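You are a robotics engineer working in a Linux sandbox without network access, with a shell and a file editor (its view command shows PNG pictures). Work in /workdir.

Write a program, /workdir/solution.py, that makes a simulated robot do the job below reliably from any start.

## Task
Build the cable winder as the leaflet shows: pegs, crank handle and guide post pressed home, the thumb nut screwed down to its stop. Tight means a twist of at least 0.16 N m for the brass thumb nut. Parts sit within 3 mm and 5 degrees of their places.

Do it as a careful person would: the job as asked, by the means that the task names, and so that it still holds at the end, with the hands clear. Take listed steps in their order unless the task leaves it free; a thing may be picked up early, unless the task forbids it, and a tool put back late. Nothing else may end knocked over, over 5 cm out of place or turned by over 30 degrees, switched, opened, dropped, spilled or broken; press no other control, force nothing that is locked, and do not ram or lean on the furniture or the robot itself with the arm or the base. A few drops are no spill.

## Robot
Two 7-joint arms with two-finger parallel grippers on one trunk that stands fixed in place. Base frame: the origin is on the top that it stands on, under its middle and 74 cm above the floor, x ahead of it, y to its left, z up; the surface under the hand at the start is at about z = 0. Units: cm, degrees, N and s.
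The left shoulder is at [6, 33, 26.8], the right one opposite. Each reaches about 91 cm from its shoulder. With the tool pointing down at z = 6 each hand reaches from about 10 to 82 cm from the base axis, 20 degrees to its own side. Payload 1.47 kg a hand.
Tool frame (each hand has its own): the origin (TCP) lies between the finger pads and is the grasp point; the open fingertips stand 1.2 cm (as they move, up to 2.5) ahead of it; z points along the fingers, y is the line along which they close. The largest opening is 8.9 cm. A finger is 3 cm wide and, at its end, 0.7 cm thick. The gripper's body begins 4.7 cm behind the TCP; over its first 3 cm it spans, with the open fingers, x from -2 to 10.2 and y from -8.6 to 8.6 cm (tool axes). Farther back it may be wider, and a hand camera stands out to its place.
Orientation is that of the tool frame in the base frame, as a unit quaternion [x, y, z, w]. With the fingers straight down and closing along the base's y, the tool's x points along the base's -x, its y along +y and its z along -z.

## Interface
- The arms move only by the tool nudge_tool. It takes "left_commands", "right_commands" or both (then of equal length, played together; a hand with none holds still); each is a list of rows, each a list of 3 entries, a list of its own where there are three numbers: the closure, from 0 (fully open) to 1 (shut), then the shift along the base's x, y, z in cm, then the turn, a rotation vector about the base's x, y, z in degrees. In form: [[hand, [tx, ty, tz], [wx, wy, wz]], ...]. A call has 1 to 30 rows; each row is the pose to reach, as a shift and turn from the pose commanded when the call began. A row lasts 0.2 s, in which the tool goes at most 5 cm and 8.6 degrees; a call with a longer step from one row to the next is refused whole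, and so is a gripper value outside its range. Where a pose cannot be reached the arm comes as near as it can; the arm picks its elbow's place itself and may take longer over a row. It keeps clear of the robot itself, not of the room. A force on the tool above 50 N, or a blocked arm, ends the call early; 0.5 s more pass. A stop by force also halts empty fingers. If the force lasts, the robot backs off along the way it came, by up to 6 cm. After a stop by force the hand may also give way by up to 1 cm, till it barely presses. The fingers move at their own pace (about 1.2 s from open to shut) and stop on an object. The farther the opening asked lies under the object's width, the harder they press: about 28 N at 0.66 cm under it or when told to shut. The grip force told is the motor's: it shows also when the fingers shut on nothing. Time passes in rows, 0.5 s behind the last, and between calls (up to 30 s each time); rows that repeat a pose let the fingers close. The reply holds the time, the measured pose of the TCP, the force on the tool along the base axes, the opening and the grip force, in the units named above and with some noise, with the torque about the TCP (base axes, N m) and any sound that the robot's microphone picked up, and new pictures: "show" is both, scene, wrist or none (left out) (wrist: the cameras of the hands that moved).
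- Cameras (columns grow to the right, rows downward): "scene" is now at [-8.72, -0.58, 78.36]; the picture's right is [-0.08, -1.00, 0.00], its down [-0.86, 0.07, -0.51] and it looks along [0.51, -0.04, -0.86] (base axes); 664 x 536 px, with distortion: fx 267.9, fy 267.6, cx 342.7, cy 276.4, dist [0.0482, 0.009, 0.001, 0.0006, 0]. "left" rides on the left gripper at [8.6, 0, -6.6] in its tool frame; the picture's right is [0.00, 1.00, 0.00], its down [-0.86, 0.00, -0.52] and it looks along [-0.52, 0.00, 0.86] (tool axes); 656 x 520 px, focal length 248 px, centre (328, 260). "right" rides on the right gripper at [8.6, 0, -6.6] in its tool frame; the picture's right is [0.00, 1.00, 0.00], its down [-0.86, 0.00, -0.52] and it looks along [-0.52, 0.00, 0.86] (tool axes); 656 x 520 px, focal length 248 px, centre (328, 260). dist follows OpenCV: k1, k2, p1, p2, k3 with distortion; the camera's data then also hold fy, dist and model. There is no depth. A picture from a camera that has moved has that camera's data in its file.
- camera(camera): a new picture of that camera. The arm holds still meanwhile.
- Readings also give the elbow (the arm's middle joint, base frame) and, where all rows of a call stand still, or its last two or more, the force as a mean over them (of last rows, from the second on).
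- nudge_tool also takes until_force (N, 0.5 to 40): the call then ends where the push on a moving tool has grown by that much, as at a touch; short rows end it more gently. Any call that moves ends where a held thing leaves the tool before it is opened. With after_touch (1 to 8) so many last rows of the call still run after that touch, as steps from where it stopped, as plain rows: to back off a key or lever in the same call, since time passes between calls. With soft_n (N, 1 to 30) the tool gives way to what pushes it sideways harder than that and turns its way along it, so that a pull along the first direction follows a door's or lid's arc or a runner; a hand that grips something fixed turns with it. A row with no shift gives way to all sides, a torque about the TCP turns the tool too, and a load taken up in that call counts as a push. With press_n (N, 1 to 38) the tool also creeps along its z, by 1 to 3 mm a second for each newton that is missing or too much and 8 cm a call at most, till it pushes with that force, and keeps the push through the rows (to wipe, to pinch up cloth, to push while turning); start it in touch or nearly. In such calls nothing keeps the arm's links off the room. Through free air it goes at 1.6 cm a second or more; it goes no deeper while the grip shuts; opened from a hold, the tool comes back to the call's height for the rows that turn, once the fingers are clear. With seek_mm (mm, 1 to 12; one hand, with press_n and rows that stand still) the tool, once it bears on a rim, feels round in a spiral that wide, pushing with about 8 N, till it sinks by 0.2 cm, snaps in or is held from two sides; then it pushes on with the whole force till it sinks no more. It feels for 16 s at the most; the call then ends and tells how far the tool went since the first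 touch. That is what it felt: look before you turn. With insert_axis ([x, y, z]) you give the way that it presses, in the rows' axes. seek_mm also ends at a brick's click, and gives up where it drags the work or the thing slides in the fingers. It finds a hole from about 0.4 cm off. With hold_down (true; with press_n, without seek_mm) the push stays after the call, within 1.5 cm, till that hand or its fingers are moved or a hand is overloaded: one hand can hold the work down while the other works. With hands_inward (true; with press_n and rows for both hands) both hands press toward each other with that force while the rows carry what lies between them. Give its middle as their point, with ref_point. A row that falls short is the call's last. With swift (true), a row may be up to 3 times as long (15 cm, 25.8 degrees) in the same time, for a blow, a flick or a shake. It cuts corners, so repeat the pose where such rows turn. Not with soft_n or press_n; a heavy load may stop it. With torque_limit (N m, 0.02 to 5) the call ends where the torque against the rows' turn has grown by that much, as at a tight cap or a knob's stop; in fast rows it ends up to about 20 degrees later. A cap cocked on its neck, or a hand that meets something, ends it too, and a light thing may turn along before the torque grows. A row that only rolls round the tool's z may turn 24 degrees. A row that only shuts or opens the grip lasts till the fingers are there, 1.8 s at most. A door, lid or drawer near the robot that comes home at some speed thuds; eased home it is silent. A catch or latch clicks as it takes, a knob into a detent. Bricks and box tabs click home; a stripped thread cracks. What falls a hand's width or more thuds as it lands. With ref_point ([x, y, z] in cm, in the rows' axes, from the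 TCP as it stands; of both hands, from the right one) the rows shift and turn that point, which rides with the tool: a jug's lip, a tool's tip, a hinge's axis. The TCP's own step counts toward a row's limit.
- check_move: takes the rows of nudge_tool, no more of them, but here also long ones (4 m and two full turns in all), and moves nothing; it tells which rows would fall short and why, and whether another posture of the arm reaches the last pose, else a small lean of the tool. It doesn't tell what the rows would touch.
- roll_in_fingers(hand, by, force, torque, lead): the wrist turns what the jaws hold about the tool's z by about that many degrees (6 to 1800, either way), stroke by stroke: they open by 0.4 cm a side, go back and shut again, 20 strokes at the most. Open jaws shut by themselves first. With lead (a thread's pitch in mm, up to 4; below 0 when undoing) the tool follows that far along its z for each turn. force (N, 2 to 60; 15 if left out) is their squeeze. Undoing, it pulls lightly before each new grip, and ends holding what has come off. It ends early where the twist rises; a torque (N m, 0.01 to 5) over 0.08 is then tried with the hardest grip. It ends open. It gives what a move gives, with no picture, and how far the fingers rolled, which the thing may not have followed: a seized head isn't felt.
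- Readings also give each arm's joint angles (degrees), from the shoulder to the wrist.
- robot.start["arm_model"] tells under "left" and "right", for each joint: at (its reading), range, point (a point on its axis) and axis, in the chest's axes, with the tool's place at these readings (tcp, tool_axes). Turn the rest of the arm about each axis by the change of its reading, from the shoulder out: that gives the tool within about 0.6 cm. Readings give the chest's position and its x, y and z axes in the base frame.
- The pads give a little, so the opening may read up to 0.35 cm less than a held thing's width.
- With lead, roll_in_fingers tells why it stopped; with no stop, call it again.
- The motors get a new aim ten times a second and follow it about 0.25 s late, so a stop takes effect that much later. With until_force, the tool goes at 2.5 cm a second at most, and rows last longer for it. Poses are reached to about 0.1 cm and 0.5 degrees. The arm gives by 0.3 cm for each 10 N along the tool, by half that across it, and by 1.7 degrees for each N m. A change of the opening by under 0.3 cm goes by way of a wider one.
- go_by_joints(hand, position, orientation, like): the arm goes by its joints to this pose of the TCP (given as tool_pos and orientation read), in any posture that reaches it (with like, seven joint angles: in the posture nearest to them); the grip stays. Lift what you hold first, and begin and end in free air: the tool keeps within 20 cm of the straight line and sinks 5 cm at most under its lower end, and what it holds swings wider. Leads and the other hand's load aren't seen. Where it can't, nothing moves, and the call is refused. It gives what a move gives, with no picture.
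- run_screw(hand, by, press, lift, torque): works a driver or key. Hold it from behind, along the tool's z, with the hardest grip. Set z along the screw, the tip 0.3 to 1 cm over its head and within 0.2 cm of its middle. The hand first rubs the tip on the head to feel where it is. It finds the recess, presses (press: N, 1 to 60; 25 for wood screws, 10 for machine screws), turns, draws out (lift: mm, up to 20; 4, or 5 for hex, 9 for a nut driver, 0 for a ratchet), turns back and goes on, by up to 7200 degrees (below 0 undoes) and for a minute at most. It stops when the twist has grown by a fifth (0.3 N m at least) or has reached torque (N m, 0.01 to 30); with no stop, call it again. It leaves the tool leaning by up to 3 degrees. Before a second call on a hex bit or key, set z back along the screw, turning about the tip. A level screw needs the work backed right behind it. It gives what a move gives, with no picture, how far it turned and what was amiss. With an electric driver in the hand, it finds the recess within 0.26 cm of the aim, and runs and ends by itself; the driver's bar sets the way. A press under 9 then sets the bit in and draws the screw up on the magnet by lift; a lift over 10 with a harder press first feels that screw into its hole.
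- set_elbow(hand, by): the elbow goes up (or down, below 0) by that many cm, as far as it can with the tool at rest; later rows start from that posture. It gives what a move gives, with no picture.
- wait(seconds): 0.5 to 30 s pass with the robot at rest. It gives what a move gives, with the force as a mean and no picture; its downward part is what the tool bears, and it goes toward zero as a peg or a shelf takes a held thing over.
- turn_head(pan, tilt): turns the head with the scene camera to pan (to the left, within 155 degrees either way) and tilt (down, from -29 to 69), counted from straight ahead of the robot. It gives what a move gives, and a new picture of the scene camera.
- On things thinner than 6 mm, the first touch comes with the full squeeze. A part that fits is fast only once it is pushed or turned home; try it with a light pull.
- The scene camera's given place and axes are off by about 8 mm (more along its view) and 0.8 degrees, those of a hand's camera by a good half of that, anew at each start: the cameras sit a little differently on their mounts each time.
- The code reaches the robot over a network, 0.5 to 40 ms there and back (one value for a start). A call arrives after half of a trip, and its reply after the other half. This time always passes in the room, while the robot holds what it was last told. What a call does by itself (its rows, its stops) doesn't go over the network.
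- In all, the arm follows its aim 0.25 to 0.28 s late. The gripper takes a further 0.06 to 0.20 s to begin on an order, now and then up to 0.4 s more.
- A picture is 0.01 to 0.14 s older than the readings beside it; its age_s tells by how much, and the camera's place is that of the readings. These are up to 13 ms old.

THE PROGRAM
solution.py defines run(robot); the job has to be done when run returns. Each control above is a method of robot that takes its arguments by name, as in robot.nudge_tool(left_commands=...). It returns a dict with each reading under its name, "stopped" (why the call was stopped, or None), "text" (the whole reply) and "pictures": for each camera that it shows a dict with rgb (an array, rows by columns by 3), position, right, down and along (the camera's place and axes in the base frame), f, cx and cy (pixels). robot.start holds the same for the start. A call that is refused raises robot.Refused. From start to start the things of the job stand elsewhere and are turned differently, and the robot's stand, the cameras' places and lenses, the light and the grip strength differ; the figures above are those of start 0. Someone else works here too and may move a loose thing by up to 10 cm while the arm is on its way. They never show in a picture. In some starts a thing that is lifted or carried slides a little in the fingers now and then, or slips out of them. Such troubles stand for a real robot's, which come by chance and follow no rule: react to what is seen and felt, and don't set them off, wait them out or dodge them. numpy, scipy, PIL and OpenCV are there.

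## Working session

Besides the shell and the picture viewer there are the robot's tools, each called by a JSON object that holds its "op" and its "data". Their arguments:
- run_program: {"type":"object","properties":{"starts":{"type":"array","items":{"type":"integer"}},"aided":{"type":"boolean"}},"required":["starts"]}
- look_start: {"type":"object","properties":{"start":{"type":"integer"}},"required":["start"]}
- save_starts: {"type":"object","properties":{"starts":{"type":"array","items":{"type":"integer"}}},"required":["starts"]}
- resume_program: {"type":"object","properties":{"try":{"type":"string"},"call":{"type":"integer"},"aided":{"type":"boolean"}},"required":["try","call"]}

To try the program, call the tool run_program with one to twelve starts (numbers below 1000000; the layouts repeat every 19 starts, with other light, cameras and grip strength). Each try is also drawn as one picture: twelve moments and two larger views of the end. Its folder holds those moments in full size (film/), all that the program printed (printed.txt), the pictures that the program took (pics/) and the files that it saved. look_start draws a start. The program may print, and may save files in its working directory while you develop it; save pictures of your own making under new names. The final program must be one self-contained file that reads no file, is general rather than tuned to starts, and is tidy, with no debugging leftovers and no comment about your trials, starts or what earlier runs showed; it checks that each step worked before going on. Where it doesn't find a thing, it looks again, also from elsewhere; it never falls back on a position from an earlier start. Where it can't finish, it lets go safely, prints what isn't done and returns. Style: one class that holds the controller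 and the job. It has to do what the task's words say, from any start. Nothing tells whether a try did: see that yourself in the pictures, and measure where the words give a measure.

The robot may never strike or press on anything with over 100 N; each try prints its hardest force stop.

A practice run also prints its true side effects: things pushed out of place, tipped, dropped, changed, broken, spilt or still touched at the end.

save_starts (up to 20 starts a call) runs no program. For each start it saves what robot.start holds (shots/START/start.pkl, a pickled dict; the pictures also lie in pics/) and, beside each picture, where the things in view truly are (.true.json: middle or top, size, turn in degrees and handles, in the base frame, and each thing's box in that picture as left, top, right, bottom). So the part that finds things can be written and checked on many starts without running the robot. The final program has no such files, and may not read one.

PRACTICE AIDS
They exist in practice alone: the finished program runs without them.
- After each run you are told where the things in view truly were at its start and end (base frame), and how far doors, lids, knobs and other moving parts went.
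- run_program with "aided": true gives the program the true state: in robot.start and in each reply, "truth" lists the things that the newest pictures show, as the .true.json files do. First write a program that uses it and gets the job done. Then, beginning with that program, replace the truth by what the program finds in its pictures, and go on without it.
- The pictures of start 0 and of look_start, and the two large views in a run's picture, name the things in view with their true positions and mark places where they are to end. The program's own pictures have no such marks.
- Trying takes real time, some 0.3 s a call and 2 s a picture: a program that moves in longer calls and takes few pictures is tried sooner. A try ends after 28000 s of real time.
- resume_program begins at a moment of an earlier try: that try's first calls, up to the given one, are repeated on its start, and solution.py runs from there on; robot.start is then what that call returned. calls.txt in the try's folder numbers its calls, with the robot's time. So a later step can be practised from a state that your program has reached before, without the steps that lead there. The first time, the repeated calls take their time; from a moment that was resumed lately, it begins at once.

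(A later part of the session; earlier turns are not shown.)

```bash
cd /workdir && ls && wc -l src/*.py && cat build.py && cat src/p1_vision.py
```

```text
build.py
cams.py
ed.py
lst.py
pics
runs
shots
solution.py
src
src_019
src_021
src_025
start0
sumr.sh
t1.py
t10.py
t11.py
t12.py
t13.py
t14.py
t15.py
t16.py
t17.py
t18.py
t19.py
t2.py
t20.py
t21.py
t22.py
t23.py
t24.py
t25.py
t26.py
t27.py
t3.py
t4.py
t5.py
t6.py
t7.py
t8.py
t9.py
v
   22 src/data.py
   77 src/devbase.py
   50 src/dims.py
  387 src/p1_vision.py
  252 src/p2_find.py
  193 src/p3_plan.py
  703 src/p4_job.py
   48 src/probe.py
   34 src/replay.py
   33 src/rl.py
 1799 total
import sys,re
text='\n'.join(re.sub(r'^from p\d\w* import \*\n\n','',open(f'/workdir/src/{n}.py').read(),flags=re.M) for n in ('p1_vision','p2_find','p3_plan','p4_job'))
if sys.argv[1:]!=['final']:
    text+='\n\n'+open('/workdir/src/trace.txt').read()
    for extra in sys.argv[1:]: text+='\n'+open(extra).read()
open('/workdir/solution.py','w').write(text)
compile(text,'solution.py','exec')
print(len(text.split('\n')),'lines')
"""Build the cable winder: ring, blue disc, four pegs, yellow disc, nut, handle, post.

Lengths are in cm, angles in degrees and forces in N.  Every part is found by fitting its
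outline to the hand cameras' pictures, and the same fit calibrates those cameras.
"""
from collections import namedtuple
from functools import cache
from itertools import product
from types import SimpleNamespace as Record

import cv2
import numpy as np
from scipy.ndimage import distance_transform_edt
from scipy.spatial.distance import cdist
from scipy.spatial.transform import Rotation

# ---------------------------------------------------------------------------- the parts

# Turned outlines as (radius, height), from the underside round to the top.
PROFILE = {
    "peg": [(0, 0), (.37, 0), (.37, 1.0), (.7, 1.0), (.7, 4.26), (.39, 4.26), (.39, 4.86), (.16, 5.28), (0, 5.28)],
    "handle": [(0, 0), (.34, 0), (.34, .97), (.59, .97), (.59, 2.55), (.79, 3.15), (.79, 4.96), (.43, 5.3), (0, 5.3)],
    "post": [(0, 0), (.36, 0), (.36, 1.13), (.69, 1.13), (.69, 4.2), (.89, 4.4), (.89, 4.55), (.45, 5.2), (.45, 5.5),
             (.89, 6.0), (.89, 6.91), (.71, 7.1), (0, 7.1)],
    "ring": [(.42, 0), (1.38, 0), (1.38, 1.18), (.42, 1.18)],
    "nut": [(.43, 0), (.8, 0), (.8, .35), (1.46, .35), (1.46, 1.41), (.43, 1.41)],
    "blue": [(.43, 0), (4.59, 0), (4.59, 1.19), (1.1, 1.19), (1.1, 3.2), (.43, 3.2)],
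    "yellow": [(.43, 0), (4.6, 0), (4.6, 1.01), (1.1, 1.01), (1.1, 2.45), (.43, 2.45)],
    "foot": [(0, 1.62), (.39, 1.62), (.39, 11.35), (.2, 11.6), (0, 11.6)],
}
# Plates as (lowest x, highest x, half width, height, corner radius); the foot's origin is its axle.
PLATE = {"foot": (-5.35, 10.27, 4.81, 1.62, .8), "block": (-6.8, 6.8, 5.0, 1.8, .05)}
# Holes as (x, y, height of the mouth, radius).
PEG_HOLES = [(3, 0), (0, 3), (-3, 0), (0, -3)]
HOLES = {
    "blue": [(x, y, 1.11, .42) for x, y in PEG_HOLES],
    "yellow": [(x, y, .97, .45) for x, y in PEG_HOLES] + [(2.44, -2.44, .97, .38)],
    "foot": [(8.5, 0, 1.54, .43)],
    "block": [(x, y, 1.8, .45) for x in (-4.4, 0, 4.4) for y in (-2.6, 2.6)],
}
LENGTH = {kind: profile[-1][1] for kind, profile in PROFILE.items()}
RADIUS = {kind: max(profile)[0] for kind, profile in PROFILE.items()}
FACE = {"foot": 1.62, "block": 1.8, "blue": 1.19, "yellow": 1.01}
DISCS = ("blue", "yellow")
PINS = ("post", "handle", "peg")
SMALL = ("ring", "nut", *PINS)
LYING = {kind: 86.7 if kind == "post" else 90 for kind in SMALL}  # the pitch of a part on its side

# The leaflet's steps: where each part's underside ends, and the height at which it meets its axle or hole.
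Seat = namedtuple("Seat", "kind x y z entry")
SEATS = [Seat("ring", 0, 0, 1.8, 11.6), Seat("blue", 0, 0, 3.0, 11.6),
         *[Seat("peg", x, y, 3.2, 4.19) for x, y in PEG_HOLES],
         Seat("yellow", 0, 0, 7.6, 11.6), Seat("nut", 0, 0, 10.2, 11.6),
         Seat("handle", 2.44, -2.44, 7.65, 8.61), Seat("post", 8.5, 0, .55, 1.62)]

UP = np.array([0., 0., 1.])
SIDE = {"right": -1, "left": 1}
SHOULDER = {"left": np.array([6, 33, 26.8]), "right": np.array([6, -33, 26.8])}
CAMERA = np.array([8.64, 0, -6.6])


# ---------------------------------------------------------------------------- geometry

def turn(vector):
    """The rotation matrix of a rotation vector in degrees."""
    return Rotation.from_rotvec(np.asarray(vector, float), degrees=True).as_matrix()


def turn_between(start, end):
    """The rotation vector, in base axes and degrees, that takes one attitude to another."""
    return Rotation.from_matrix(end @ start.T).as_rotvec(degrees=True)


def unit(vector):
    return vector / np.maximum(np.linalg.norm(vector, axis=-1, keepdims=True), 1e-9)


def bearing(vector):
    return np.degrees(np.arctan2(vector[1], vector[0]))


def wrap(angle, period=360):
    return (angle + period / 2) % period - period / 2


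def body(kind, pos, rot=None):
    return Record(kind=kind, pos=np.array(pos, float), rot=np.eye(3) if rot is None else rot)


def posed(kind, spot, yaw=0, pitch=0):
    """A round part that rests on a level, over a spot, with its top pitched from the vertical toward a bearing."""
    rot = turn(yaw * UP) @ turn([0, pitch, 0])
    height = RADIUS[kind] if pitch == LYING.get(kind) else np.abs(rot[2]) @ [RADIUS[kind], 0, LENGTH[kind] / 2]
    return body(kind, spot + height * UP - rot[:, 2] * LENGTH[kind] / 2, rot)


def is_upright(part):
    return part.rot[2, 2] > (.99 if part.kind in SMALL else .9)


def is_lying(part):
    return abs(part.rot[2, 2]) < .1


def centre(thing):
    if thing.kind in PLATE:
        return thing.pos + thing.rot[:, 0] * sum(PLATE[thing.kind][:2]) / 2
    return thing.pos + thing.rot[:, 2] * LENGTH[thing.kind] / 2


def turned(thing, vector):
    """A body turned about its middle by a rotation vector."""
    return body(thing.kind, centre(thing) + turn(vector) @ (thing.pos - centre(thing)), turn(vector) @ thing.rot)


def flipped(part):
    """A part turned end for end."""
    return turned(part, 180 * (UP if is_lying(part) else part.rot[:, 0]))


def shifted(thing, change):
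    """A body moved by x, y and z and turned about the vertical."""
    return body(thing.kind, thing.pos + change[:3], turn(change[3] * UP) @ thing.rot)


def inside(thing, points):
    """Which points lie within a body."""
    x, y, z = np.moveaxis((points - thing.pos) @ thing.rot, -1, 0)
    within = np.zeros(x.shape, bool)
    if thing.kind in PROFILE:
        radii, heights = np.array(PROFILE[thing.kind][1:-1]).T
        limit = np.interp(z, heights + 1e-6 * np.arange(len(heights)), radii, 0, 0)
        within |= (np.hypot(x, y) < limit) & (np.hypot(x, y) >= PROFILE[thing.kind][0][0])
    if thing.kind in PLATE:
        low, high, half, top, corner = PLATE[thing.kind]
        along = np.maximum(np.abs(x - (low + high) / 2) - (high - low) / 2 + corner, 0)
        within |= (np.hypot(along, np.maximum(np.abs(y) - half + corner, 0)) < corner) & (z > 0) & (z < top)
    return within


def circle(x, y, z, radius, count):
    """Points on a level circle, their tangents and their outward directions."""
    angle = (np.arange(count) + .5) * 2 * np.pi / count
    outward = np.stack([np.cos(angle), np.sin(angle), 0 * angle], 1)
    return np.array([x, y, z]) + radius * outward, np.cross(UP, outward), outward


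def turned_edges(profile, eye):
    """The outline and the sharp rims of a turned shape, as (points, tangents, outward) triples."""
    corners = np.array(profile, float)
    steps = np.diff(corners, axis=0)
    normals = unit(np.stack([steps[:, 1], -steps[:, 0]], 1))
    reach, toward = np.hypot(eye[0], eye[1]), np.arctan2(eye[1], eye[0])
    edges = []
    for (radius, z), step, (out, up) in zip(corners, steps, normals):
        cosine = (radius - up * (eye[2] - z) / out) / max(reach, 1e-6) if out > .3 else 2
        if abs(cosine) < .97:
            count = max(1, round(np.hypot(*step) / .2))
            for angle in toward + np.arccos(cosine) * np.array([-1, 1]):
                plane = np.array([[np.cos(angle), np.sin(angle), 0], UP])
                points = ([radius, z] + np.outer((np.arange(count) + .5) / count, step)) @ plane
                edges.append((points, np.tile(unit(step) @ plane, (count, 1)), np.tile([out, up] @ plane, (count, 1))))
    for (radius, z), below, above in zip(corners[1:], normals, normals[1:]):
        if below[0] * above[1] - below[1] * above[0] > .05:
            points, tangents, outward = circle(0, 0, z, radius, int(12 + 20 * radius))
            faces = [n[0] * outward + n[1] * UP for n in (below, above)]
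            front = [np.sum(face * (eye - points), 1) > 0 for face in faces]
            keep = (front[0] | front[1]) if below @ above < .3 else (front[0] ^ front[1])
            edges.append((points[keep], tangents[keep], unit(faces[0] + faces[1])[keep]))
    bore, top = corners[-1]
    if bore > 0 and eye[2] > top:
        edges.append(circle(0, 0, top, bore, 16)[:2] + (np.tile(UP, (16, 1)),))
    return edges


def plate_edges(plate):
    low, high, half, top, corner = plate
    ends = np.array([[low, -half, top], [high, -half, top], [high, half, top], [low, half, top]])
    edges = []
    for start, end in zip(ends, np.roll(ends, -1, 0)):
        along = unit(end - start)
        points = start + np.outer(np.arange(corner + .2, np.linalg.norm(end - start) - corner, .4), along)
        edges.append((points, np.tile(along, (len(points), 1)), np.tile(unit(np.cross(along, UP) + UP), (len(points), 1))))
    return edges


def model_edges(kind, eye):
    """The edges that a part shows to an eye, all in the part's own frame."""
    edges = turned_edges(PROFILE[kind], eye) if kind in PROFILE else []
    if kind in PLATE:
        edges += plate_edges(PLATE[kind])
    for x, y, z, radius in HOLES.get(kind, []):
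        edges.append(circle(x, y, z, radius, 16)[:2] + (np.tile(5 * UP, (16, 1)),))
    return [np.concatenate(column) for column in zip(*edges)]


# ---------------------------------------------------------------------------- the gripper

def fingertip(opening):
    """How far the fingertips stand ahead of the TCP."""
    return float(np.interp(opening, [0, 1.3, 2.2, 3.6, 5, 6.2, 7.5, 8.9], [2.48, 2.56, 2.56, 2.5, 2.34, 2.12, 1.78, 1.28]))


def gripper_boxes(opening):
    """Fingers, links, housing, wrist and camera as (low corner, high corner) in the tool frame."""
    tip, half = fingertip(opening), opening / 2
    side = [((-1.5, half, tip - 2.2), (1.5, half + .75, tip)),
            ((-1.55, half, tip - 3.8), (1.55, half + 1.3, tip - 2.2)),
            ((-1.7, min(half, 2.5), -4.7), (1.7, half + 2.9, tip - 3.8)),
            ((-1.7, half + 1, -9), (1.7, 5.8 + .6 * half, -3))]
    mirrored = [((lo[0], -hi[1], lo[2]), (hi[0], -lo[1], hi[2])) for lo, hi in side]
    return np.array(side + mirrored + [((-2, -5, -9), (2, 5, -4.7)), ((-3.8, -5.5, -28), (3.6, 5.5, -6.2)),
                                       ((-5.7, -2.5, -28), (4.5, 2.5, -7)), ((3.6, -2.2, -11), (10.3, 2.2, -6))])


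def attitude(heading, tilt=0):
    """The tool pointing down with its camera toward a heading; a tilt above 0 raises the camera."""
    return turn([0, 0, heading]) @ turn([0, -tilt, 0]) @ np.diag([1., -1., -1.])


def heading_of(rot):
    return bearing(rot[:, 1]) + 90


def polar(hand, pose):
    """A pose as radius and bearing from the shoulder, height, and the camera's swing away from that bearing."""
    offset = pose[0] - SHOULDER[hand]
    return np.array([np.hypot(*offset[:2]), bearing(offset), pose[0][2], wrap(heading_of(pose[1]) - bearing(offset))])


def arc(hand, start, end):
    """Poses that lead round the shoulder to an end pose, so that the wrist never winds through its stop."""
    first, last = polar(hand, start), polar(hand, end)
    leans = [turn([0, 0, -heading_of(rot)]) @ rot for _, rot in (start, end)]
    count = int(1 + np.max(np.abs(last - first) / [60, 30, 60, 60]))
    poses = []
    for share in np.arange(1, count) / count:
        radius, angle, height, swing = first + share * (last - first)
        x, y, _ = SHOULDER[hand] + turn([0, 0, angle])[:, 0] * radius
        rot = turn([0, 0, angle + swing]) @ turn(share * turn_between(*leans)) @ leans[0]
        poses.append((np.array([min(x, max(start[0][0], end[0][0], 36)), y, height]), rot))
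    return poses + [end]


def subdivide(poses, length, angle):
    """The poses after the first, with others between them so that no step is longer than given."""
    steps = []
    for (start, start_rot), (end, end_rot) in zip(poses, poses[1:]):
        twist = turn_between(start_rot, end_rot)
        count = int(1 + max(np.linalg.norm(end - start) / length, np.linalg.norm(twist) / angle))
        steps += [(start + share * (end - start), turn(share * twist) @ start_rot)
                  for share in np.arange(1, count + 1) / count]
    return steps


# ---------------------------------------------------------------------------- pictures

def pixels(view, local):
    """The pixels of points given in a camera's own axes."""
    flat = local[..., :2] / np.maximum(local[..., 2:], .5)
    if view.dist is not None:
        square = np.sum(flat ** 2, -1, keepdims=True)
        flat = flat * (1 + view.dist[0] * square + view.dist[1] * square ** 2)
    return flat * view.focal + view.centre


def project(view, points):
    return pixels(view, (points - view.eye) @ view.axes)


def on_level(view, spots, height):
    """Where the rays through some pixels meet a level plane."""
    matrix = np.array([[view.focal[0], 0, view.centre[0]], [0, view.focal[1], view.centre[1]], [0, 0, 1]])
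    flat = cv2.undistortPoints(np.array(spots, float).reshape(-1, 1, 2), matrix, view.dist)[:, 0]
    rays = np.column_stack([flat, np.ones(len(flat))]) @ view.axes.T
    return view.eye + rays * (height - view.eye[2]) / np.minimum(rays[:, 2:], -1e-3)


def sample(image, spots):
    """An image's values at fractional pixels."""
    flat = spots.reshape(-1, 2).astype(np.float32)
    padded = np.pad(flat, ((0, -len(flat) % 1024 + 1024), (0, 0))).reshape(-1, 1024, 2)
    values = cv2.remap(image, padded, None, cv2.INTER_LINEAR, borderMode=cv2.BORDER_REPLICATE)
    return values.reshape(-1, *image.shape[2:])[:len(flat)].reshape(spots.shape[:-1] + image.shape[2:])


def hidden(points, eye, blockers):
    """Which points some bodies hide from an eye."""
    steps = np.concatenate([np.arange(.08, 2, .12), np.arange(2, 14, .3)])
    path = points[:, None] + unit(eye - points)[:, None] * steps[:, None]
    return np.any([inside(thing, path).any(1) for thing in blockers], 0)


def in_sight(view, points, blockers=()):
    """Which points are in a picture, hidden neither by its own gripper nor by the given bodies."""
    spots = project(view, points)
    seen = ((points - view.eye) @ view.axes[:, 2] > 2) & np.all((spots > 4) & (spots < view.size - 5), 1)
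    if view.hand:
        eye = (view.eye - view.tool_pos) @ view.tool_rot
        rays = (points - view.eye) @ view.tool_rot + 1e-9
        hits = (view.boxes[:, :, None] - eye) / rays
        enter, leave = hits.min(1).max(-1), hits.max(1).min(-1)
        seen &= ~np.any((enter < leave) & (enter < 1) & (leave > 0), 0)
    return seen & ~hidden(points, view.eye, blockers) if blockers else seen


def visible_edges(view, thing, others=()):
    """A body's edge points in its own frame, with their pixels and their normals in the picture."""
    points, tangents, outward = model_edges(thing.kind, (view.eye - thing.pos) @ thing.rot)
    world = thing.pos + points @ thing.rot.T
    seen = in_sight(view, world + .04 * outward @ thing.rot.T, [thing, *others])
    spots = project(view, world[seen])
    along = unit(project(view, world[seen] + .01 * tangents[seen] @ thing.rot.T) - spots)
    return points[seen], spots, along[:, ::-1] * [1, -1]


def match_edges(view, spots, normals, reach):
    """For each model point, the offset along its normal to the likeliest edge, and its contrast."""
    offsets = np.arange(-reach - 1.5, reach + 1.51, .5)
    lines = spots[:, None] + normals[:, None] * offsets[:, None]
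    colours = sum(sample(view.image, lines + side * normals[:, None, ::-1] * [1, -1]) for side in (-1, 0, 1)) / 3
    change = np.linalg.norm(colours[:, 2:] - colours[:, :-2], axis=-1)
    contrast = change / (np.linalg.norm(colours[:, 1:-1], axis=-1) + 40)
    middle, offsets = change[:, 1:-1], offsets[2:-2]
    peaks = (middle >= change[:, :-2]) & (middle >= change[:, 2:])
    merit = peaks * np.sqrt(contrast[:, 1:-1]) * np.exp(-.5 * (offsets / reach) ** 2)
    best, rows = merit.argmax(1), np.arange(len(spots))
    before, peak, after = (change[rows, best + i] for i in range(3))
    shift = np.clip(.5 * (before - after) / np.minimum(before - 2 * peak + after, -1e-6), -.5, .5)
    return offsets[best] + .5 * shift, contrast[rows, best + 1] * peaks[rows, best]


def fit(scene, spread, reaches, others=lambda x: []):
    """Fit parameters so that model edges lie on the pictures' edges.

    scene(x) lists (view, body) pairs and others(x) the bodies that may hide them; spread is how far each
    parameter is expected to be from 0, and reaches how many pixels away an edge is sought in each round.
    The result holds x, its standard errors, and for each pair the share of edge points found.
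    """
    spread = np.array(spread, float)
    x = np.zeros(len(spread))
    for reach in reaches:
        targets = []
        for view, thing in scene(x):
            points, spots, normals = visible_edges(view, thing, others(x))
            offsets, contrast = match_edges(view, spots, normals, reach)
            targets.append((points, normals, np.sum(spots * normals, 1) + offsets, contrast))

        def misses(x):
            return np.concatenate([np.sum(project(view, thing.pos + points @ thing.rot.T) * normals, 1) - aim
                                   for (view, thing), (points, normals, aim, _) in zip(scene(x), targets)])

        contrast = np.concatenate([target[3] for target in targets])
        miss = misses(x)
        slopes = np.stack([(misses(x + 1e-3 * axis) - miss) / 1e-3 for axis in np.eye(len(x))], 1)
        step = np.zeros(len(x))
        for width in np.geomspace(reach, max(.35, reach / 6), 6):
            weights = np.clip(contrast / .04, 0, 1) ** 2 / (1 + ((miss + slopes @ step) / width) ** 2) ** 2
            normal = slopes.T @ (slopes * weights[:, None]) + np.diag(spread ** -2)
            step = -np.linalg.solve(normal, slopes.T @ (weights * miss) + x / spread ** 2)
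        x = x + step
    found = (np.abs(miss + slopes @ step) < .8) * np.clip(contrast / .02 - .5, 0, 1)
    shares = np.split(found, np.cumsum([len(target[0]) for target in targets])[:-1])
    return Record(x=x, error=np.sqrt(np.diag(np.linalg.inv(normal))), counts=np.array([len(s) for s in shares]),
                  shares=np.array([s.sum() / max(len(s), 1) for s in shares]), share=found.sum() / max(len(found), 1))


def mounted(view, correction):
    """A hand camera's view with a correction (shift and turn, in the tool's axes) of its mount."""
    return Record(**{**vars(view), "eye": view.tool_pos + view.tool_rot @ (CAMERA + correction[:3]),
                     "axes": turn(view.tool_rot @ correction[3:]) @ view.given_axes})


def make_view(reply, name):
    picture = reply["pictures"][name]
    axes = np.array([picture["right"], picture["down"], picture["along"]], float).T
    view = Record(hand=None, rgb=picture["rgb"], eye=np.array(picture["position"], float), axes=axes, given_axes=axes,
                  image=cv2.GaussianBlur(picture["rgb"].astype(np.float32), (0, 0), .6),
                  focal=np.array([picture["f"], picture.get("fy", picture["f"])], float),
                  centre=np.array([picture["cx"], picture["cy"]], float) - .5,
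                  size=np.array(picture["rgb"].shape[1::-1]),
                  dist=np.array(picture["dist"], float) if "dist" in picture else None)
    if name != "scene":
        view.hand, view.boxes = name, gripper_boxes(reply[name + "_grip_width"] + .16)[:-1]
        view.tool_pos = np.array(reply[name + "_tool_pos"], float)
        view.tool_rot = Rotation.from_quat(reply[name + "_orientation"]).as_matrix()
    return view
```

```bash
cd /workdir && cat src/p2_find.py
```

```text
from p1_vision import *


# ---------------------------------------------------------------------------- finding things

# Colours against the table's, as the mean and spread of log brightness, log red/green and log green/blue.
TONE = {
    "table": ((0, 0, 0), (.3, .05, .06)),
    "foot": ((-.32, -.34, .03), (.45, .15, .12)),
    "block": ((-.06, .21, .32), (.4, .08, .13)),
    "blue": ((-.53, -.45, -.59), (.5, .28, .25)),
    "yellow": ((-.2, .15, 1.4), (.5, .1, .5)),
    "ring": ((-.31, .56, .76), (.5, .16, .45)),
    "nut": ((-.5, .23, 1.0), (.6, .12, .45)),
    "peg": ((.05, 0, 0), (.4, .09, .1)),
    "handle": ((-.95, 1.15, .17), (.6, .4, .35)),
    "post": ((-1.41, 0, .05), (.5, .18, .22)),
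}
CELL = .5
AREA = np.stack(np.meshgrid(np.arange(-6, 72, CELL), np.arange(-68, 58, CELL), 0., indexing="ij"), -1)[:, :, 0]


def prepared(view):
    """A view with its colours taken against the table's, and with the strength and direction of its edges."""
    table = AREA[20:104:3, 20:-20:3].reshape(-1, 3)
    table = table[in_sight(view, table)]
    white = np.median(sample(view.image, project(view, table)), 0) if len(table) else view.image.mean((0, 1))
    logs = np.log(view.image / white + .03).astype(np.float32)
    view.tone = np.dstack([logs.mean(2), logs[..., 0] - logs[..., 1], logs[..., 1] - logs[..., 2]])
    soft = cv2.GaussianBlur(np.log(view.image + 25), (0, 0), .6)
    across, down = (cv2.Sobel(soft, -1, *order, scale=1 / 8) for order in ((1, 0), (0, 1)))
    products = np.dstack([np.mean(a * b, 2) for a, b in ((across, across), (across, down), (down, down))])
    view.tensor = cv2.GaussianBlur(products, (0, 0), 1)
    view.busy = cv2.GaussianBlur(np.minimum(np.sqrt(products[..., 0] + products[..., 2]) / .02, 1) ** 2, (0, 0), 4)
    view.table_seen = in_sight(view, AREA.reshape(-1, 3) + UP).reshape(AREA.shape[:2])
    return view


def likeness(view, kind, points):
    """How well the colours at some points suit a kind of thing, from 0 to 1."""
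    mean, spread = TONE[kind]
    return np.exp(-.5 * np.sum(((sample(view.tone, project(view, points)) - mean) / spread) ** 2, -1))


def edginess(view, points, tangents):
    """How clearly edges run through some points along the given directions, from -1 to 1."""
    spots = project(view, points)
    x, y = np.moveaxis(unit(project(view, points + .01 * tangents) - spots), -1, 0)
    xx, xy, yy = np.moveaxis(sample(view.tensor, spots), -1, 0)
    along = xx * x * x + 2 * xy * x * y + yy * y * y
    return (xx + yy - 2 * along) / (xx + yy + .008 ** 2)


def from_above(views, measure):
    """A measure over the table's cells, as the mean of the views that show them, the nearer counting more."""
    weights = [view.table_seen * (30 / np.linalg.norm(AREA - view.eye, axis=-1)) ** 2 for view in views]
    return sum(weight * measure(view) for weight, view in zip(weights, views)) / (sum(weights) + .05)


def flat_scores(views, kind, height=0):
    """How well a plate or a disc suits each cell of the table, for each of its turns."""
    likely = from_above(views, lambda view: likeness(view, kind, AREA + (height + FACE[kind]) * UP))
    patch = AREA[:57, :57] - AREA[28, 28] + .5 * UP
    scores = []
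    for yaw in range(0, 360 if kind in PLATE else 1, 5):
        shape = inside(body(kind, [0, 0, 0], turn([0, 0, yaw])), patch).astype(np.float32)
        border = cv2.dilate(shape, np.ones((5, 5))) - shape
        scores.append(cv2.filter2D(likely, -1, shape / shape.sum() - border / border.sum()))
    return np.array(scores)


def rough_flat(views, kind, riders=()):
    """The rough place of a plate or a disc on the table, helped by the discs that ride on it; or None."""
    scores = flat_scores(views, kind) + sum(flat_scores(views, rider.kind, rider.z) for rider in riders)
    yaw, *cell = np.unravel_index(scores.argmax(), scores.shape)
    return body(kind, AREA[tuple(cell)], turn(5 * yaw * UP)) if scores.max() > .15 else None


def turned_to_holes(views, thing):
    """A plate or a disc, turned the way in which the pictures show its holes best."""
    ways = [turned(thing, angle * thing.rot[:, 2]) for angle in range(0, 360, 180 if thing.kind in PLATE else 2)]
    points, tangents, _ = map(np.concatenate, zip(*[circle(*hole, 12) for hole in HOLES[thing.kind]]))
    points = np.concatenate([way.pos + points @ way.rot.T for way in ways])
    tangents = np.concatenate([tangents @ way.rot.T for way in ways])
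    scores = sum(edginess(view, points, tangents) * in_sight(view, points) / np.sum((thing.pos - view.eye) ** 2) for view in views)
    return ways[scores.reshape(len(ways), -1).sum(1).argmax()]


def fit_mounts(views, things):
    """Corrections of the hand cameras' mounts, and the flat things' true places, from all views together."""
    def scene(x):
        corrected = [mounted(view, x[:6] if view.hand == "left" else x[6:12]) for view in views]
        return list(product(corrected, placed(x)))

    def placed(x):
        return [shifted(thing, np.insert(change, 2, 0)) for thing, change in zip(things, x[12:].reshape(-1, 3))]

    result = fit(scene, 2 * [.4, .4, .6, .5, .5, .5] + len(things) * [.5, .5, 4], (8, 5, 3, 2, 1.5, 1.5))
    return {"left": result.x[:6], "right": result.x[6:12]}, placed(result.x)


def refined(views, thing, others=(), play=.3, reaches=(4, 3, 2, 1.5), propped=False):
    """A body slid and turned on its support till it suits the pictures; it carries the fit's share.

    One that is propped up on something may also rise and tip.
    """
    def moved(x):
        return shifted(turned(turned(thing, thing.rot[:, :2] @ x[4:]), x[3] * UP), [*x[:3], 0])

    round_one = thing.kind in SMALL
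    spin = 4 * (not round_one or abs(thing.rot[2, 2]) < .99)
    spread = np.maximum([play, play, .4 * propped, spin, 8 * (propped and not round_one), 8 * propped], 1e-3)
    result = fit(lambda x: list(product(views, [moved(x)])), spread, reaches, lambda x: others)
    return Record(**vars(moved(result.x)), share=result.share, count=result.counts.sum())


def footprint(thing):
    """The table's cells under a plate or a disc."""
    return inside(thing, AREA + (thing.pos[2] + .5) * UP)


def around(things, margin):
    """The table's cells within a margin of some things."""
    cells = np.zeros(AREA.shape[:2], bool)
    for thing in things:
        cells[tuple(cell_of(surface(thing)).T)] = True
    return distance_transform_edt(~cells) * CELL <= margin


def cell_of(points):
    return np.clip(np.round((points - AREA[0, 0])[..., :2] / CELL).astype(int), 0, np.array(AREA.shape[:2]) - 1)


def surface(thing):
    """Points that cover a body closely."""
    points = []
    if thing.kind in PROFILE:
        corners = np.array(PROFILE[thing.kind], float)
        for start, end in zip(corners, corners[1:]):
            for radius, z in np.linspace(start, end, int(2 + np.linalg.norm(end - start) / .5)):
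                points.append(circle(0, 0, z, radius, int(6 + 12 * radius))[0])
    if thing.kind in PLATE:
        low, high, half, top, _ = PLATE[thing.kind]
        points.append(list(product(np.linspace(low, high, 33), np.linspace(-half, half, 22), [top])))
    return thing.pos + np.concatenate(points) @ thing.rot.T


def clutter_heights(views, known):
    """A guess at the height of all that is neither table nor a known thing: the wider, the taller."""
    coloured = (from_above(views, lambda view: likeness(view, "table", AREA) ** .5) < .2) & ~around(known, .8)
    plain = from_above(views, lambda view: (likeness(view, "table", AREA) > .05) * (sample(view.busy, project(view, AREA)) < .4))
    wide = cv2.GaussianBlur(np.maximum(plain, around(known, 2)), (0, 0), 2 / CELL) < .45
    backdrop = cv2.morphologyEx(np.uint8(wide & (AREA[..., 0] > 40)), cv2.MORPH_OPEN, np.ones((5, 31)))
    wide |= np.maximum.accumulate(backdrop) > 0
    return np.maximum(3 * coloured, wide * (1 + 1.4 * CELL * distance_transform_edt(wide)))


def colour_match(view, kind, middles):
    """How well the colours round some points suit a small part."""
    reach = .6 * RADIUS[kind] if kind not in PINS else .3
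    return likeness(view, kind, middles + circle(0, 0, 0, reach, 4)[0][:, None]).mean(0)


@cache
def outlines(kind):
    """A sample of a small part's edge points and tangents, for each 10 degrees between its axis and the eye."""
    samples = []
    for angle in range(5, 180, 10):
        eye = 30 * turn([0, angle, 0])[:, 2] + UP * LENGTH[kind] / 2
        points, tangents, outward = model_edges(kind, eye)
        seen = np.flatnonzero(~hidden(points + .04 * outward, eye, [body(kind, [0, 0, 0])]))
        chosen = seen[np.linspace(0, len(seen) - 1, 32).astype(int)]
        samples.append((points[chosen] - UP * LENGTH[kind] / 2, tangents[chosen]))
    return np.array(samples)


def outline_scores(views, kind, middles, axis):
    """How well a small part's outline and colour suit the pictures, at many places."""
    total, weights = np.zeros(len(middles)), np.full(len(middles), .7)
    for view in views:
        seen = in_sight(view, middles)
        rays = view.eye - middles[seen]
        side = unit(np.cross(axis, rays))
        frames = np.stack([np.cross(side, axis), side, 0 * side + axis], 1)
        outline = outlines(kind)[(np.degrees(np.arccos(unit(rays) @ axis)) // 10).astype(int)]
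        edges = edginess(view, middles[seen, None] + outline[:, 0] @ frames, outline[:, 1] @ frames).mean(1)
        weight = (30 / np.linalg.norm(rays, axis=1)) ** 2
        total[seen] += weight * np.maximum(edges, 0) * np.sqrt(colour_match(view, kind, middles[seen]))
        weights[seen] += weight
    return total / weights


def candidates(views, kind, cells, level, pitch):
    """Likely places of a small part that rests with a pitch at a level, over some cells."""
    middles = AREA + centre(posed(kind, level * UP, 0, pitch))
    promise = cells * from_above(views, lambda view: likeness(view, kind, middles) * sample(view.busy, project(view, middles)))
    cells = promise > np.sort(promise, None)[-300 if kind != "peg" else -1500 if pitch else -15000]
    cells = cv2.resize(cv2.dilate(np.uint8(cells), None), None, fx=2, fy=2, interpolation=cv2.INTER_NEAREST) > 0
    middles = middles[0, 0] + (np.argwhere(cells) - .5) @ np.eye(2, 3) * CELL / 2
    yaws = range(0, 360 if pitch else 1, 15)
    scores = np.array([outline_scores(views, kind, middles, posed(kind, UP, yaw, pitch).rot[:, 2]) for yaw in yaws])
    best = np.zeros(cells.shape)
    best[cells] = scores.max(0)
    peaks = ((best == cv2.dilate(best, np.ones((5, 5)))) * (best - cv2.GaussianBlur(best, (0, 0), 4)))[cells]
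    for index in np.argsort(-peaks)[:14 if kind == "peg" else 4]:
        if peaks[index] > .03:
            part = posed(kind, [*middles[index, :2], level], yaws[scores[:, index].argmax()], pitch)
            yield from [part, flipped(part)] if can_be_flipped(part) else [part]


def can_be_flipped(part):
    """Whether a small part could as well be the other way round, and it matters."""
    return part.kind == "nut" or (part.kind in PINS and not is_upright(part))


def is_there(views, part, others):
    """Whether a fitted small part has enough of its edges, the right colour, and room among the other things."""
    middle = centre(part)[None]
    colours = [colour_match(view, part.kind, middle)[0] for view in views if in_sight(view, middle)[0]]
    clash = any(inside(other, middle)[0] or (other.kind != "block" and inside(other, surface(part)).mean() > .2)
                or (other.kind in SMALL and np.linalg.norm(centre(other) - middle) < 1.2) for other in others)
    return part.share > .6 and part.count > 60 and max(colours, default=0) > .35 and not clash


def find_small(views, wanted, known):
    """The wanted small parts: on the table, in the block's holes, on a flat thing, or propped up on its edge."""
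    flats = [thing for thing in known if thing.kind in FACE]
    tops = [(footprint(flat), flat.pos[2] + FACE[flat.kind]) for flat in flats]
    holes = [(footprint(flat), .85) for flat in flats if flat.kind == "block"]
    covered = np.any([cells for cells, _ in tops], 0)
    table = [((clutter_heights(views, known) < 7) & ~covered, 0)]
    edges = [((distance_transform_edt(~covered) * CELL < 3.5) & (distance_transform_edt(covered) * CELL < 1.5), 0)]
    found, missing = [], list(wanted)
    for supports, pitch in ((table + holes, 0), (table, 90), (tops, 0), (tops, 90), (edges, 72), (edges, 55), (edges, 35)):
        for (cells, level), kind in product(supports, SMALL):
            if kind in missing:
                guesses = candidates(views, kind, cells, level, LYING[kind] if pitch == 90 else pitch)
                fitted = [refined(views, guess, known + found, propped=supports is edges) for guess in guesses]
                for part in sorted(fitted, key=lambda part: -part.share):
                    if kind in missing and is_there(views, part, known + found):
                        found.append(part)
                        missing.remove(kind)
    return found


def find_flat(views, kind, known):
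    """The block or a loose disc, in a list that is empty if it isn't seen."""
    rough = rough_flat(views, kind)
    if rough is None:
        return []
    flat = refined(views, turned_to_holes(views, refined(views, rough, known, .5, (6, 4, 2))), known)
    return [flat] if flat.share > .5 else []
```

```bash
cd /workdir && cat src/p3_plan.py
```

```text
from p2_find import *


# ---------------------------------------------------------------------------- holding things

# How far above a standing part's underside the fingertips go; the first is preferred.
GRIP_HEIGHTS = {"ring": [.2], "nut": [.25], "blue": [1.8], "yellow": [1.3], "peg": [2.3], "handle": [2.65], "post": [4.3, 5.6]}
TILTS = (0, -18, 18, -35, 35)
# How far from a lying part's lower end it is gripped, and the tilt of the grip from which it can be stood up.
LYING_GRIP = {"ring": 1.3, "nut": 1.4, "peg": 3.4, "handle": 3.8, "post": 6.1}
SLANT = 55
PAD = np.array([0, 0, 1.5])  # the middle of the finger pads' contact, in the tool frame
CLEAR = 14.3                 # all that is carried stays above this height
OPEN_X = 24                  # from this x on the gripper can turn without meeting the mast or an arm's base
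CRAMPED = 14                 # a hole nearer than this to an arm's base is out of reach beside the spool
DRAW = 4.2                   # how far the foot may be drawn out for that
RELEASE = {"ring": 4.9, "nut": 11.0}  # where these are let go: the palm meets the axle, and the thread begins


def width_between(kind, low, high):
    radii, heights = np.array(PROFILE[kind]).T
    return 2 * radii[(heights >= low - .01) & (heights <= high + .01)].max()


def hold_at(part, heading, tilt, spot, width, cost, spare=False):
    """A part's pose in the frame of a tool that has its fingertips' lowest corner at a spot."""
    tool, corner = attitude(heading, tilt), np.array([-1.5 * np.sign(tilt), 0, fingertip(width)])
    return Record(**vars(body(part.kind, corner + (part.pos - spot) @ tool, tool.T @ part.rot)), width=width, cost=cost, spare=spare)


def standing_hold(kind, height, tilt, cost=0):
    """A hold on a standing part, from a height upward, with its axis through the middle of the pads."""
    aside = (1.55 * np.sin(np.radians(tilt)) - 1.5 * np.sign(tilt)) * np.cos(np.radians(tilt))
    return hold_at(body(kind, [0, 0, 0]), 0, tilt, [aside, 0, height], width_between(kind, height, 99),
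                   cost + abs(tilt) / 15 + (tilt > 0))


def lying_hold(kind, heading, tilt):
    """A hold on a lying part, with the fingertips just over the table."""
    spot = [LYING_GRIP[kind] - LENGTH[kind] / 2, 0, .15]
    return hold_at(posed(kind, np.zeros(3), 0, LYING[kind]), heading, tilt, spot, 2 * RADIUS[kind], abs(tilt) / 30)


def holds_for(part):
    """The usual holds on a part; on a lying one, the first is that from which it can be stood up."""
    if is_lying(part):
        return [lying_hold(part.kind, *way) for way in [(180, SLANT), *product((0, 180), TILTS)] if is_firm(lying_hold(part.kind, *way))]
    return [standing_hold(part.kind, height, tilt, 2 * rank)
            for rank, height in enumerate(GRIP_HEIGHTS[part.kind]) for tilt in TILTS if is_upright(part)]


def spare_holds(part):
    """Holds that only serve to move a small part out of a tight spot: anywhere on it, or end to end."""
    kind, axis, floor = part.kind, part.rot[:, 2], surface(part)[:, 2].min()
    on_end = abs(axis[2]) > .99
    for quarter, tilt, aside in product([0] if on_end else range(0, 4, 2 - is_lying(part)), TILTS, np.arange(-3.5, 3.6, .5)):
        heading = bearing(part.rot[:, 1]) + 90 * (quarter - 1)
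        offset = aside * turn(heading * UP)[:, 0]
        beside = centre(part)[2] + (offset @ axis) * axis[2] - RADIUS[kind]
        height = floor + GRIP_HEIGHTS[kind][0] if on_end else max(floor, beside) + .15
        hold = hold_at(part, heading, tilt, np.append((centre(part) + offset)[:2], height),
                       LENGTH[kind] if quarter % 2 else 2 * RADIUS[kind], abs(tilt) / 15 + quarter % 2, spare=True)
        hold.cost += abs(centre(hold)[0])
        if is_firm(hold) and clearances(tool_pose(hold, resting(hold, np.zeros(3))), hold.width)[-4:].min() > .5:
            yield hold


def is_firm(hold):
    """Whether enough of a small part's thick length lies between the pads."""
    thick = [height for radius, height in PROFILE[hold.kind] if radius > RADIUS[hold.kind] - .21]
    x, _, z = (hold.pos + np.outer(np.arange(min(thick), max(thick), .1), hold.rot[:, 2])).T
    return np.sum((np.abs(x) < 1.3) & (z > .3) & (z < fingertip(hold.width) - .15)) >= 4


def can_stand(hold):
    """Whether a hold lets the part be brought upright without tilting the tool too far."""
    return hold.rot[2, 2] < -.68


def resting(hold, spot, yaw=0):
    """A held part on a spot of the table: upright if the hold allows it, else on its side."""
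    return posed(hold.kind, spot, yaw, 0 if can_stand(hold) else LYING[hold.kind])


def tool_pose(hold, place, spin=0):
    """The tool's pose that puts a held part at a place, spun about its own axis."""
    rot = place.rot @ turn(spin * UP) @ hold.rot.T
    return place.pos - rot @ hold.pos, rot


def carried(hold, pose):
    """A held part where a pose of the tool puts it."""
    return body(hold.kind, pose[0] + pose[1] @ hold.pos, pose[1] @ hold.rot)


def slid(hold, down, change):
    """A hold in which the part has moved (across, between the pads, down) and turned; down is in the tool frame."""
    down, rot = unit(down * [1, 0, 1]), turn(change[3:])
    shift = change[:3] @ [np.cross([0, 1, 0], down), [0, 1, 0], down]
    return Record(**{**vars(hold), "pos": PAD + shift + rot @ (hold.pos - PAD), "rot": rot @ hold.rot})


def raised(pose, height):
    return pose[0] + height * UP, pose[1]


def aloft(pose, hold):
    """A pose, raised till the fingers and what they hold clear all that stands on the table."""
    lowest = min(pose[0][2] - 3.2, surface(carried(hold, pose))[:, 2].min() if hold else np.inf)
    return raised(pose, max(0, CLEAR - lowest))


def staged(pose):
    """A pose moved out from between the mast and the arms' bases."""
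    return np.maximum(pose[0], [OPEN_X, -np.inf, -np.inf]), pose[1]


def box_points(boxes, step=.6):
    return np.concatenate([list(product(*[np.linspace(a, b, int(2 + (b - a) / step)) for a, b in zip(low, high)]))
                           for low, high in boxes])


def robot_points(pan):
    """Points on the mast and its bracket, in the space behind it, and on the room that the arms' bases claim."""
    columns = [(0, 0, 4.7, 0, 7), (-.5, 0, 1.8, 7, 40), (-4, 0, 1.8, 0, 40), (-7.5, 0, 1.8, 0, 40)]
    columns += [(x, y, radius, 0, top) for x, y, _ in SHOULDER.values() for radius, top in ((7.9, 8), (5.3, 36))]
    rings = [circle(x, y, z, radius, int(8 * radius))[0] for x, y, radius, low, high in columns for z in np.arange(low, high + .1)]
    return np.concatenate(rings + [box_points([((-10, -2.5, 8.9), (6.3, 2.5, 10.3))], .8) @ turn(pan * UP).T])


def gap(points, pose, opening):
    """The least distance between some points and the gripper; below 0 if one is inside it."""
    local = ((points - pose[0]) @ pose[1]).astype(np.float32)
    boxes = gripper_boxes(opening).astype(np.float32)[:, :, None]
    gaps = np.maximum(boxes[:, 0] - local, local - boxes[:, 1])
    return np.min(np.linalg.norm(np.maximum(gaps, 0), axis=-1) + np.minimum(gaps.max(-1), 0), initial=9)


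def clearances(pose, opening):
    """How high each of the gripper's boxes is above the table."""
    return pose[0][2] + (gripper_boxes(opening) * pose[1][2]).min(1).sum(1)


def strain(hand, pose):
    """A cost for how near an arm is to its limits at a pose."""
    wrist = pose[0] - 24.7 * pose[1][:, 2] - SHOULDER[hand]
    along = wrist @ pose[1][:, 2]
    distance = np.hypot(along, np.linalg.norm(wrist - along * pose[1][:, 2]) - 7.6)
    swing = max(abs(polar(hand, end)[3]) for end in (pose, staged(pose)))
    if not 12.7 < distance < 64 or swing > 155:
        return np.inf
    return max(0, 17 - distance) ** 2 / 2 + max(0, distance - 48) ** 2 / 30 + max(0, swing - 115) ** 2 / 500


def postures(hold, place, spins, margin, solid, guessed):
    """The ways for either hand to have a held part at a place, with what they cost.

    solid are points of known things and guessed are points on top of unknown ones.
    """
    solid, guessed = (points[np.linalg.norm((points - place.pos)[:, :2], axis=1) < 30] for points in (solid, guessed))
    ways, opening = [], hold.width + margin
    for spin in spins:
        pose = tool_pose(hold, place, spin)
        strains = {hand: strain(hand, pose) for hand in SIDE}
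        possible = min(strains.values()) < np.inf and clearances(pose, opening)[-4:].min() > .3
        room = gap(solid, pose, opening) if possible else 0
        if room > .1:
            cost = 6 * max(0, 1.2 - room) ** 2 + 6 * max(0, 1 - gap(guessed, pose, opening)) ** 2
            ways += [Record(hand=hand, hold=hold, place=place, spin=spin, pose=pose, opening=opening, cost=cost + extra, reachable=None)
                     for hand, extra in strains.items() if extra < np.inf]
    return ways


def sight_line(way):
    """The place of a way's part, and that of the camera as it looks at it from a little higher."""
    return np.array([centre(way.place), way.pose[0] + way.pose[1] @ CAMERA + 5 * UP])


def is_obstructed(way, solid):
    return cdist(np.linspace(*sight_line(way), 20)[3:], solid).min() < .7


def other_hand(hand):
    return "left" if hand == "right" else "right"


def turning_cost(pick, put):
    """A cost for the turn between two ways; a disc's holes have to come out along the foot, as in the leaflet."""
    spin = put.spin - pick.spin
    if pick.hold.kind in DISCS and spin % 90:
        return np.inf
    swings = [polar(way.hand, way.pose)[3] for way in (pick, put)]
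    return abs(swings[1] - swings[0]) / 200 + 2 * (pick.hold.kind == "yellow" and spin != 0)
```

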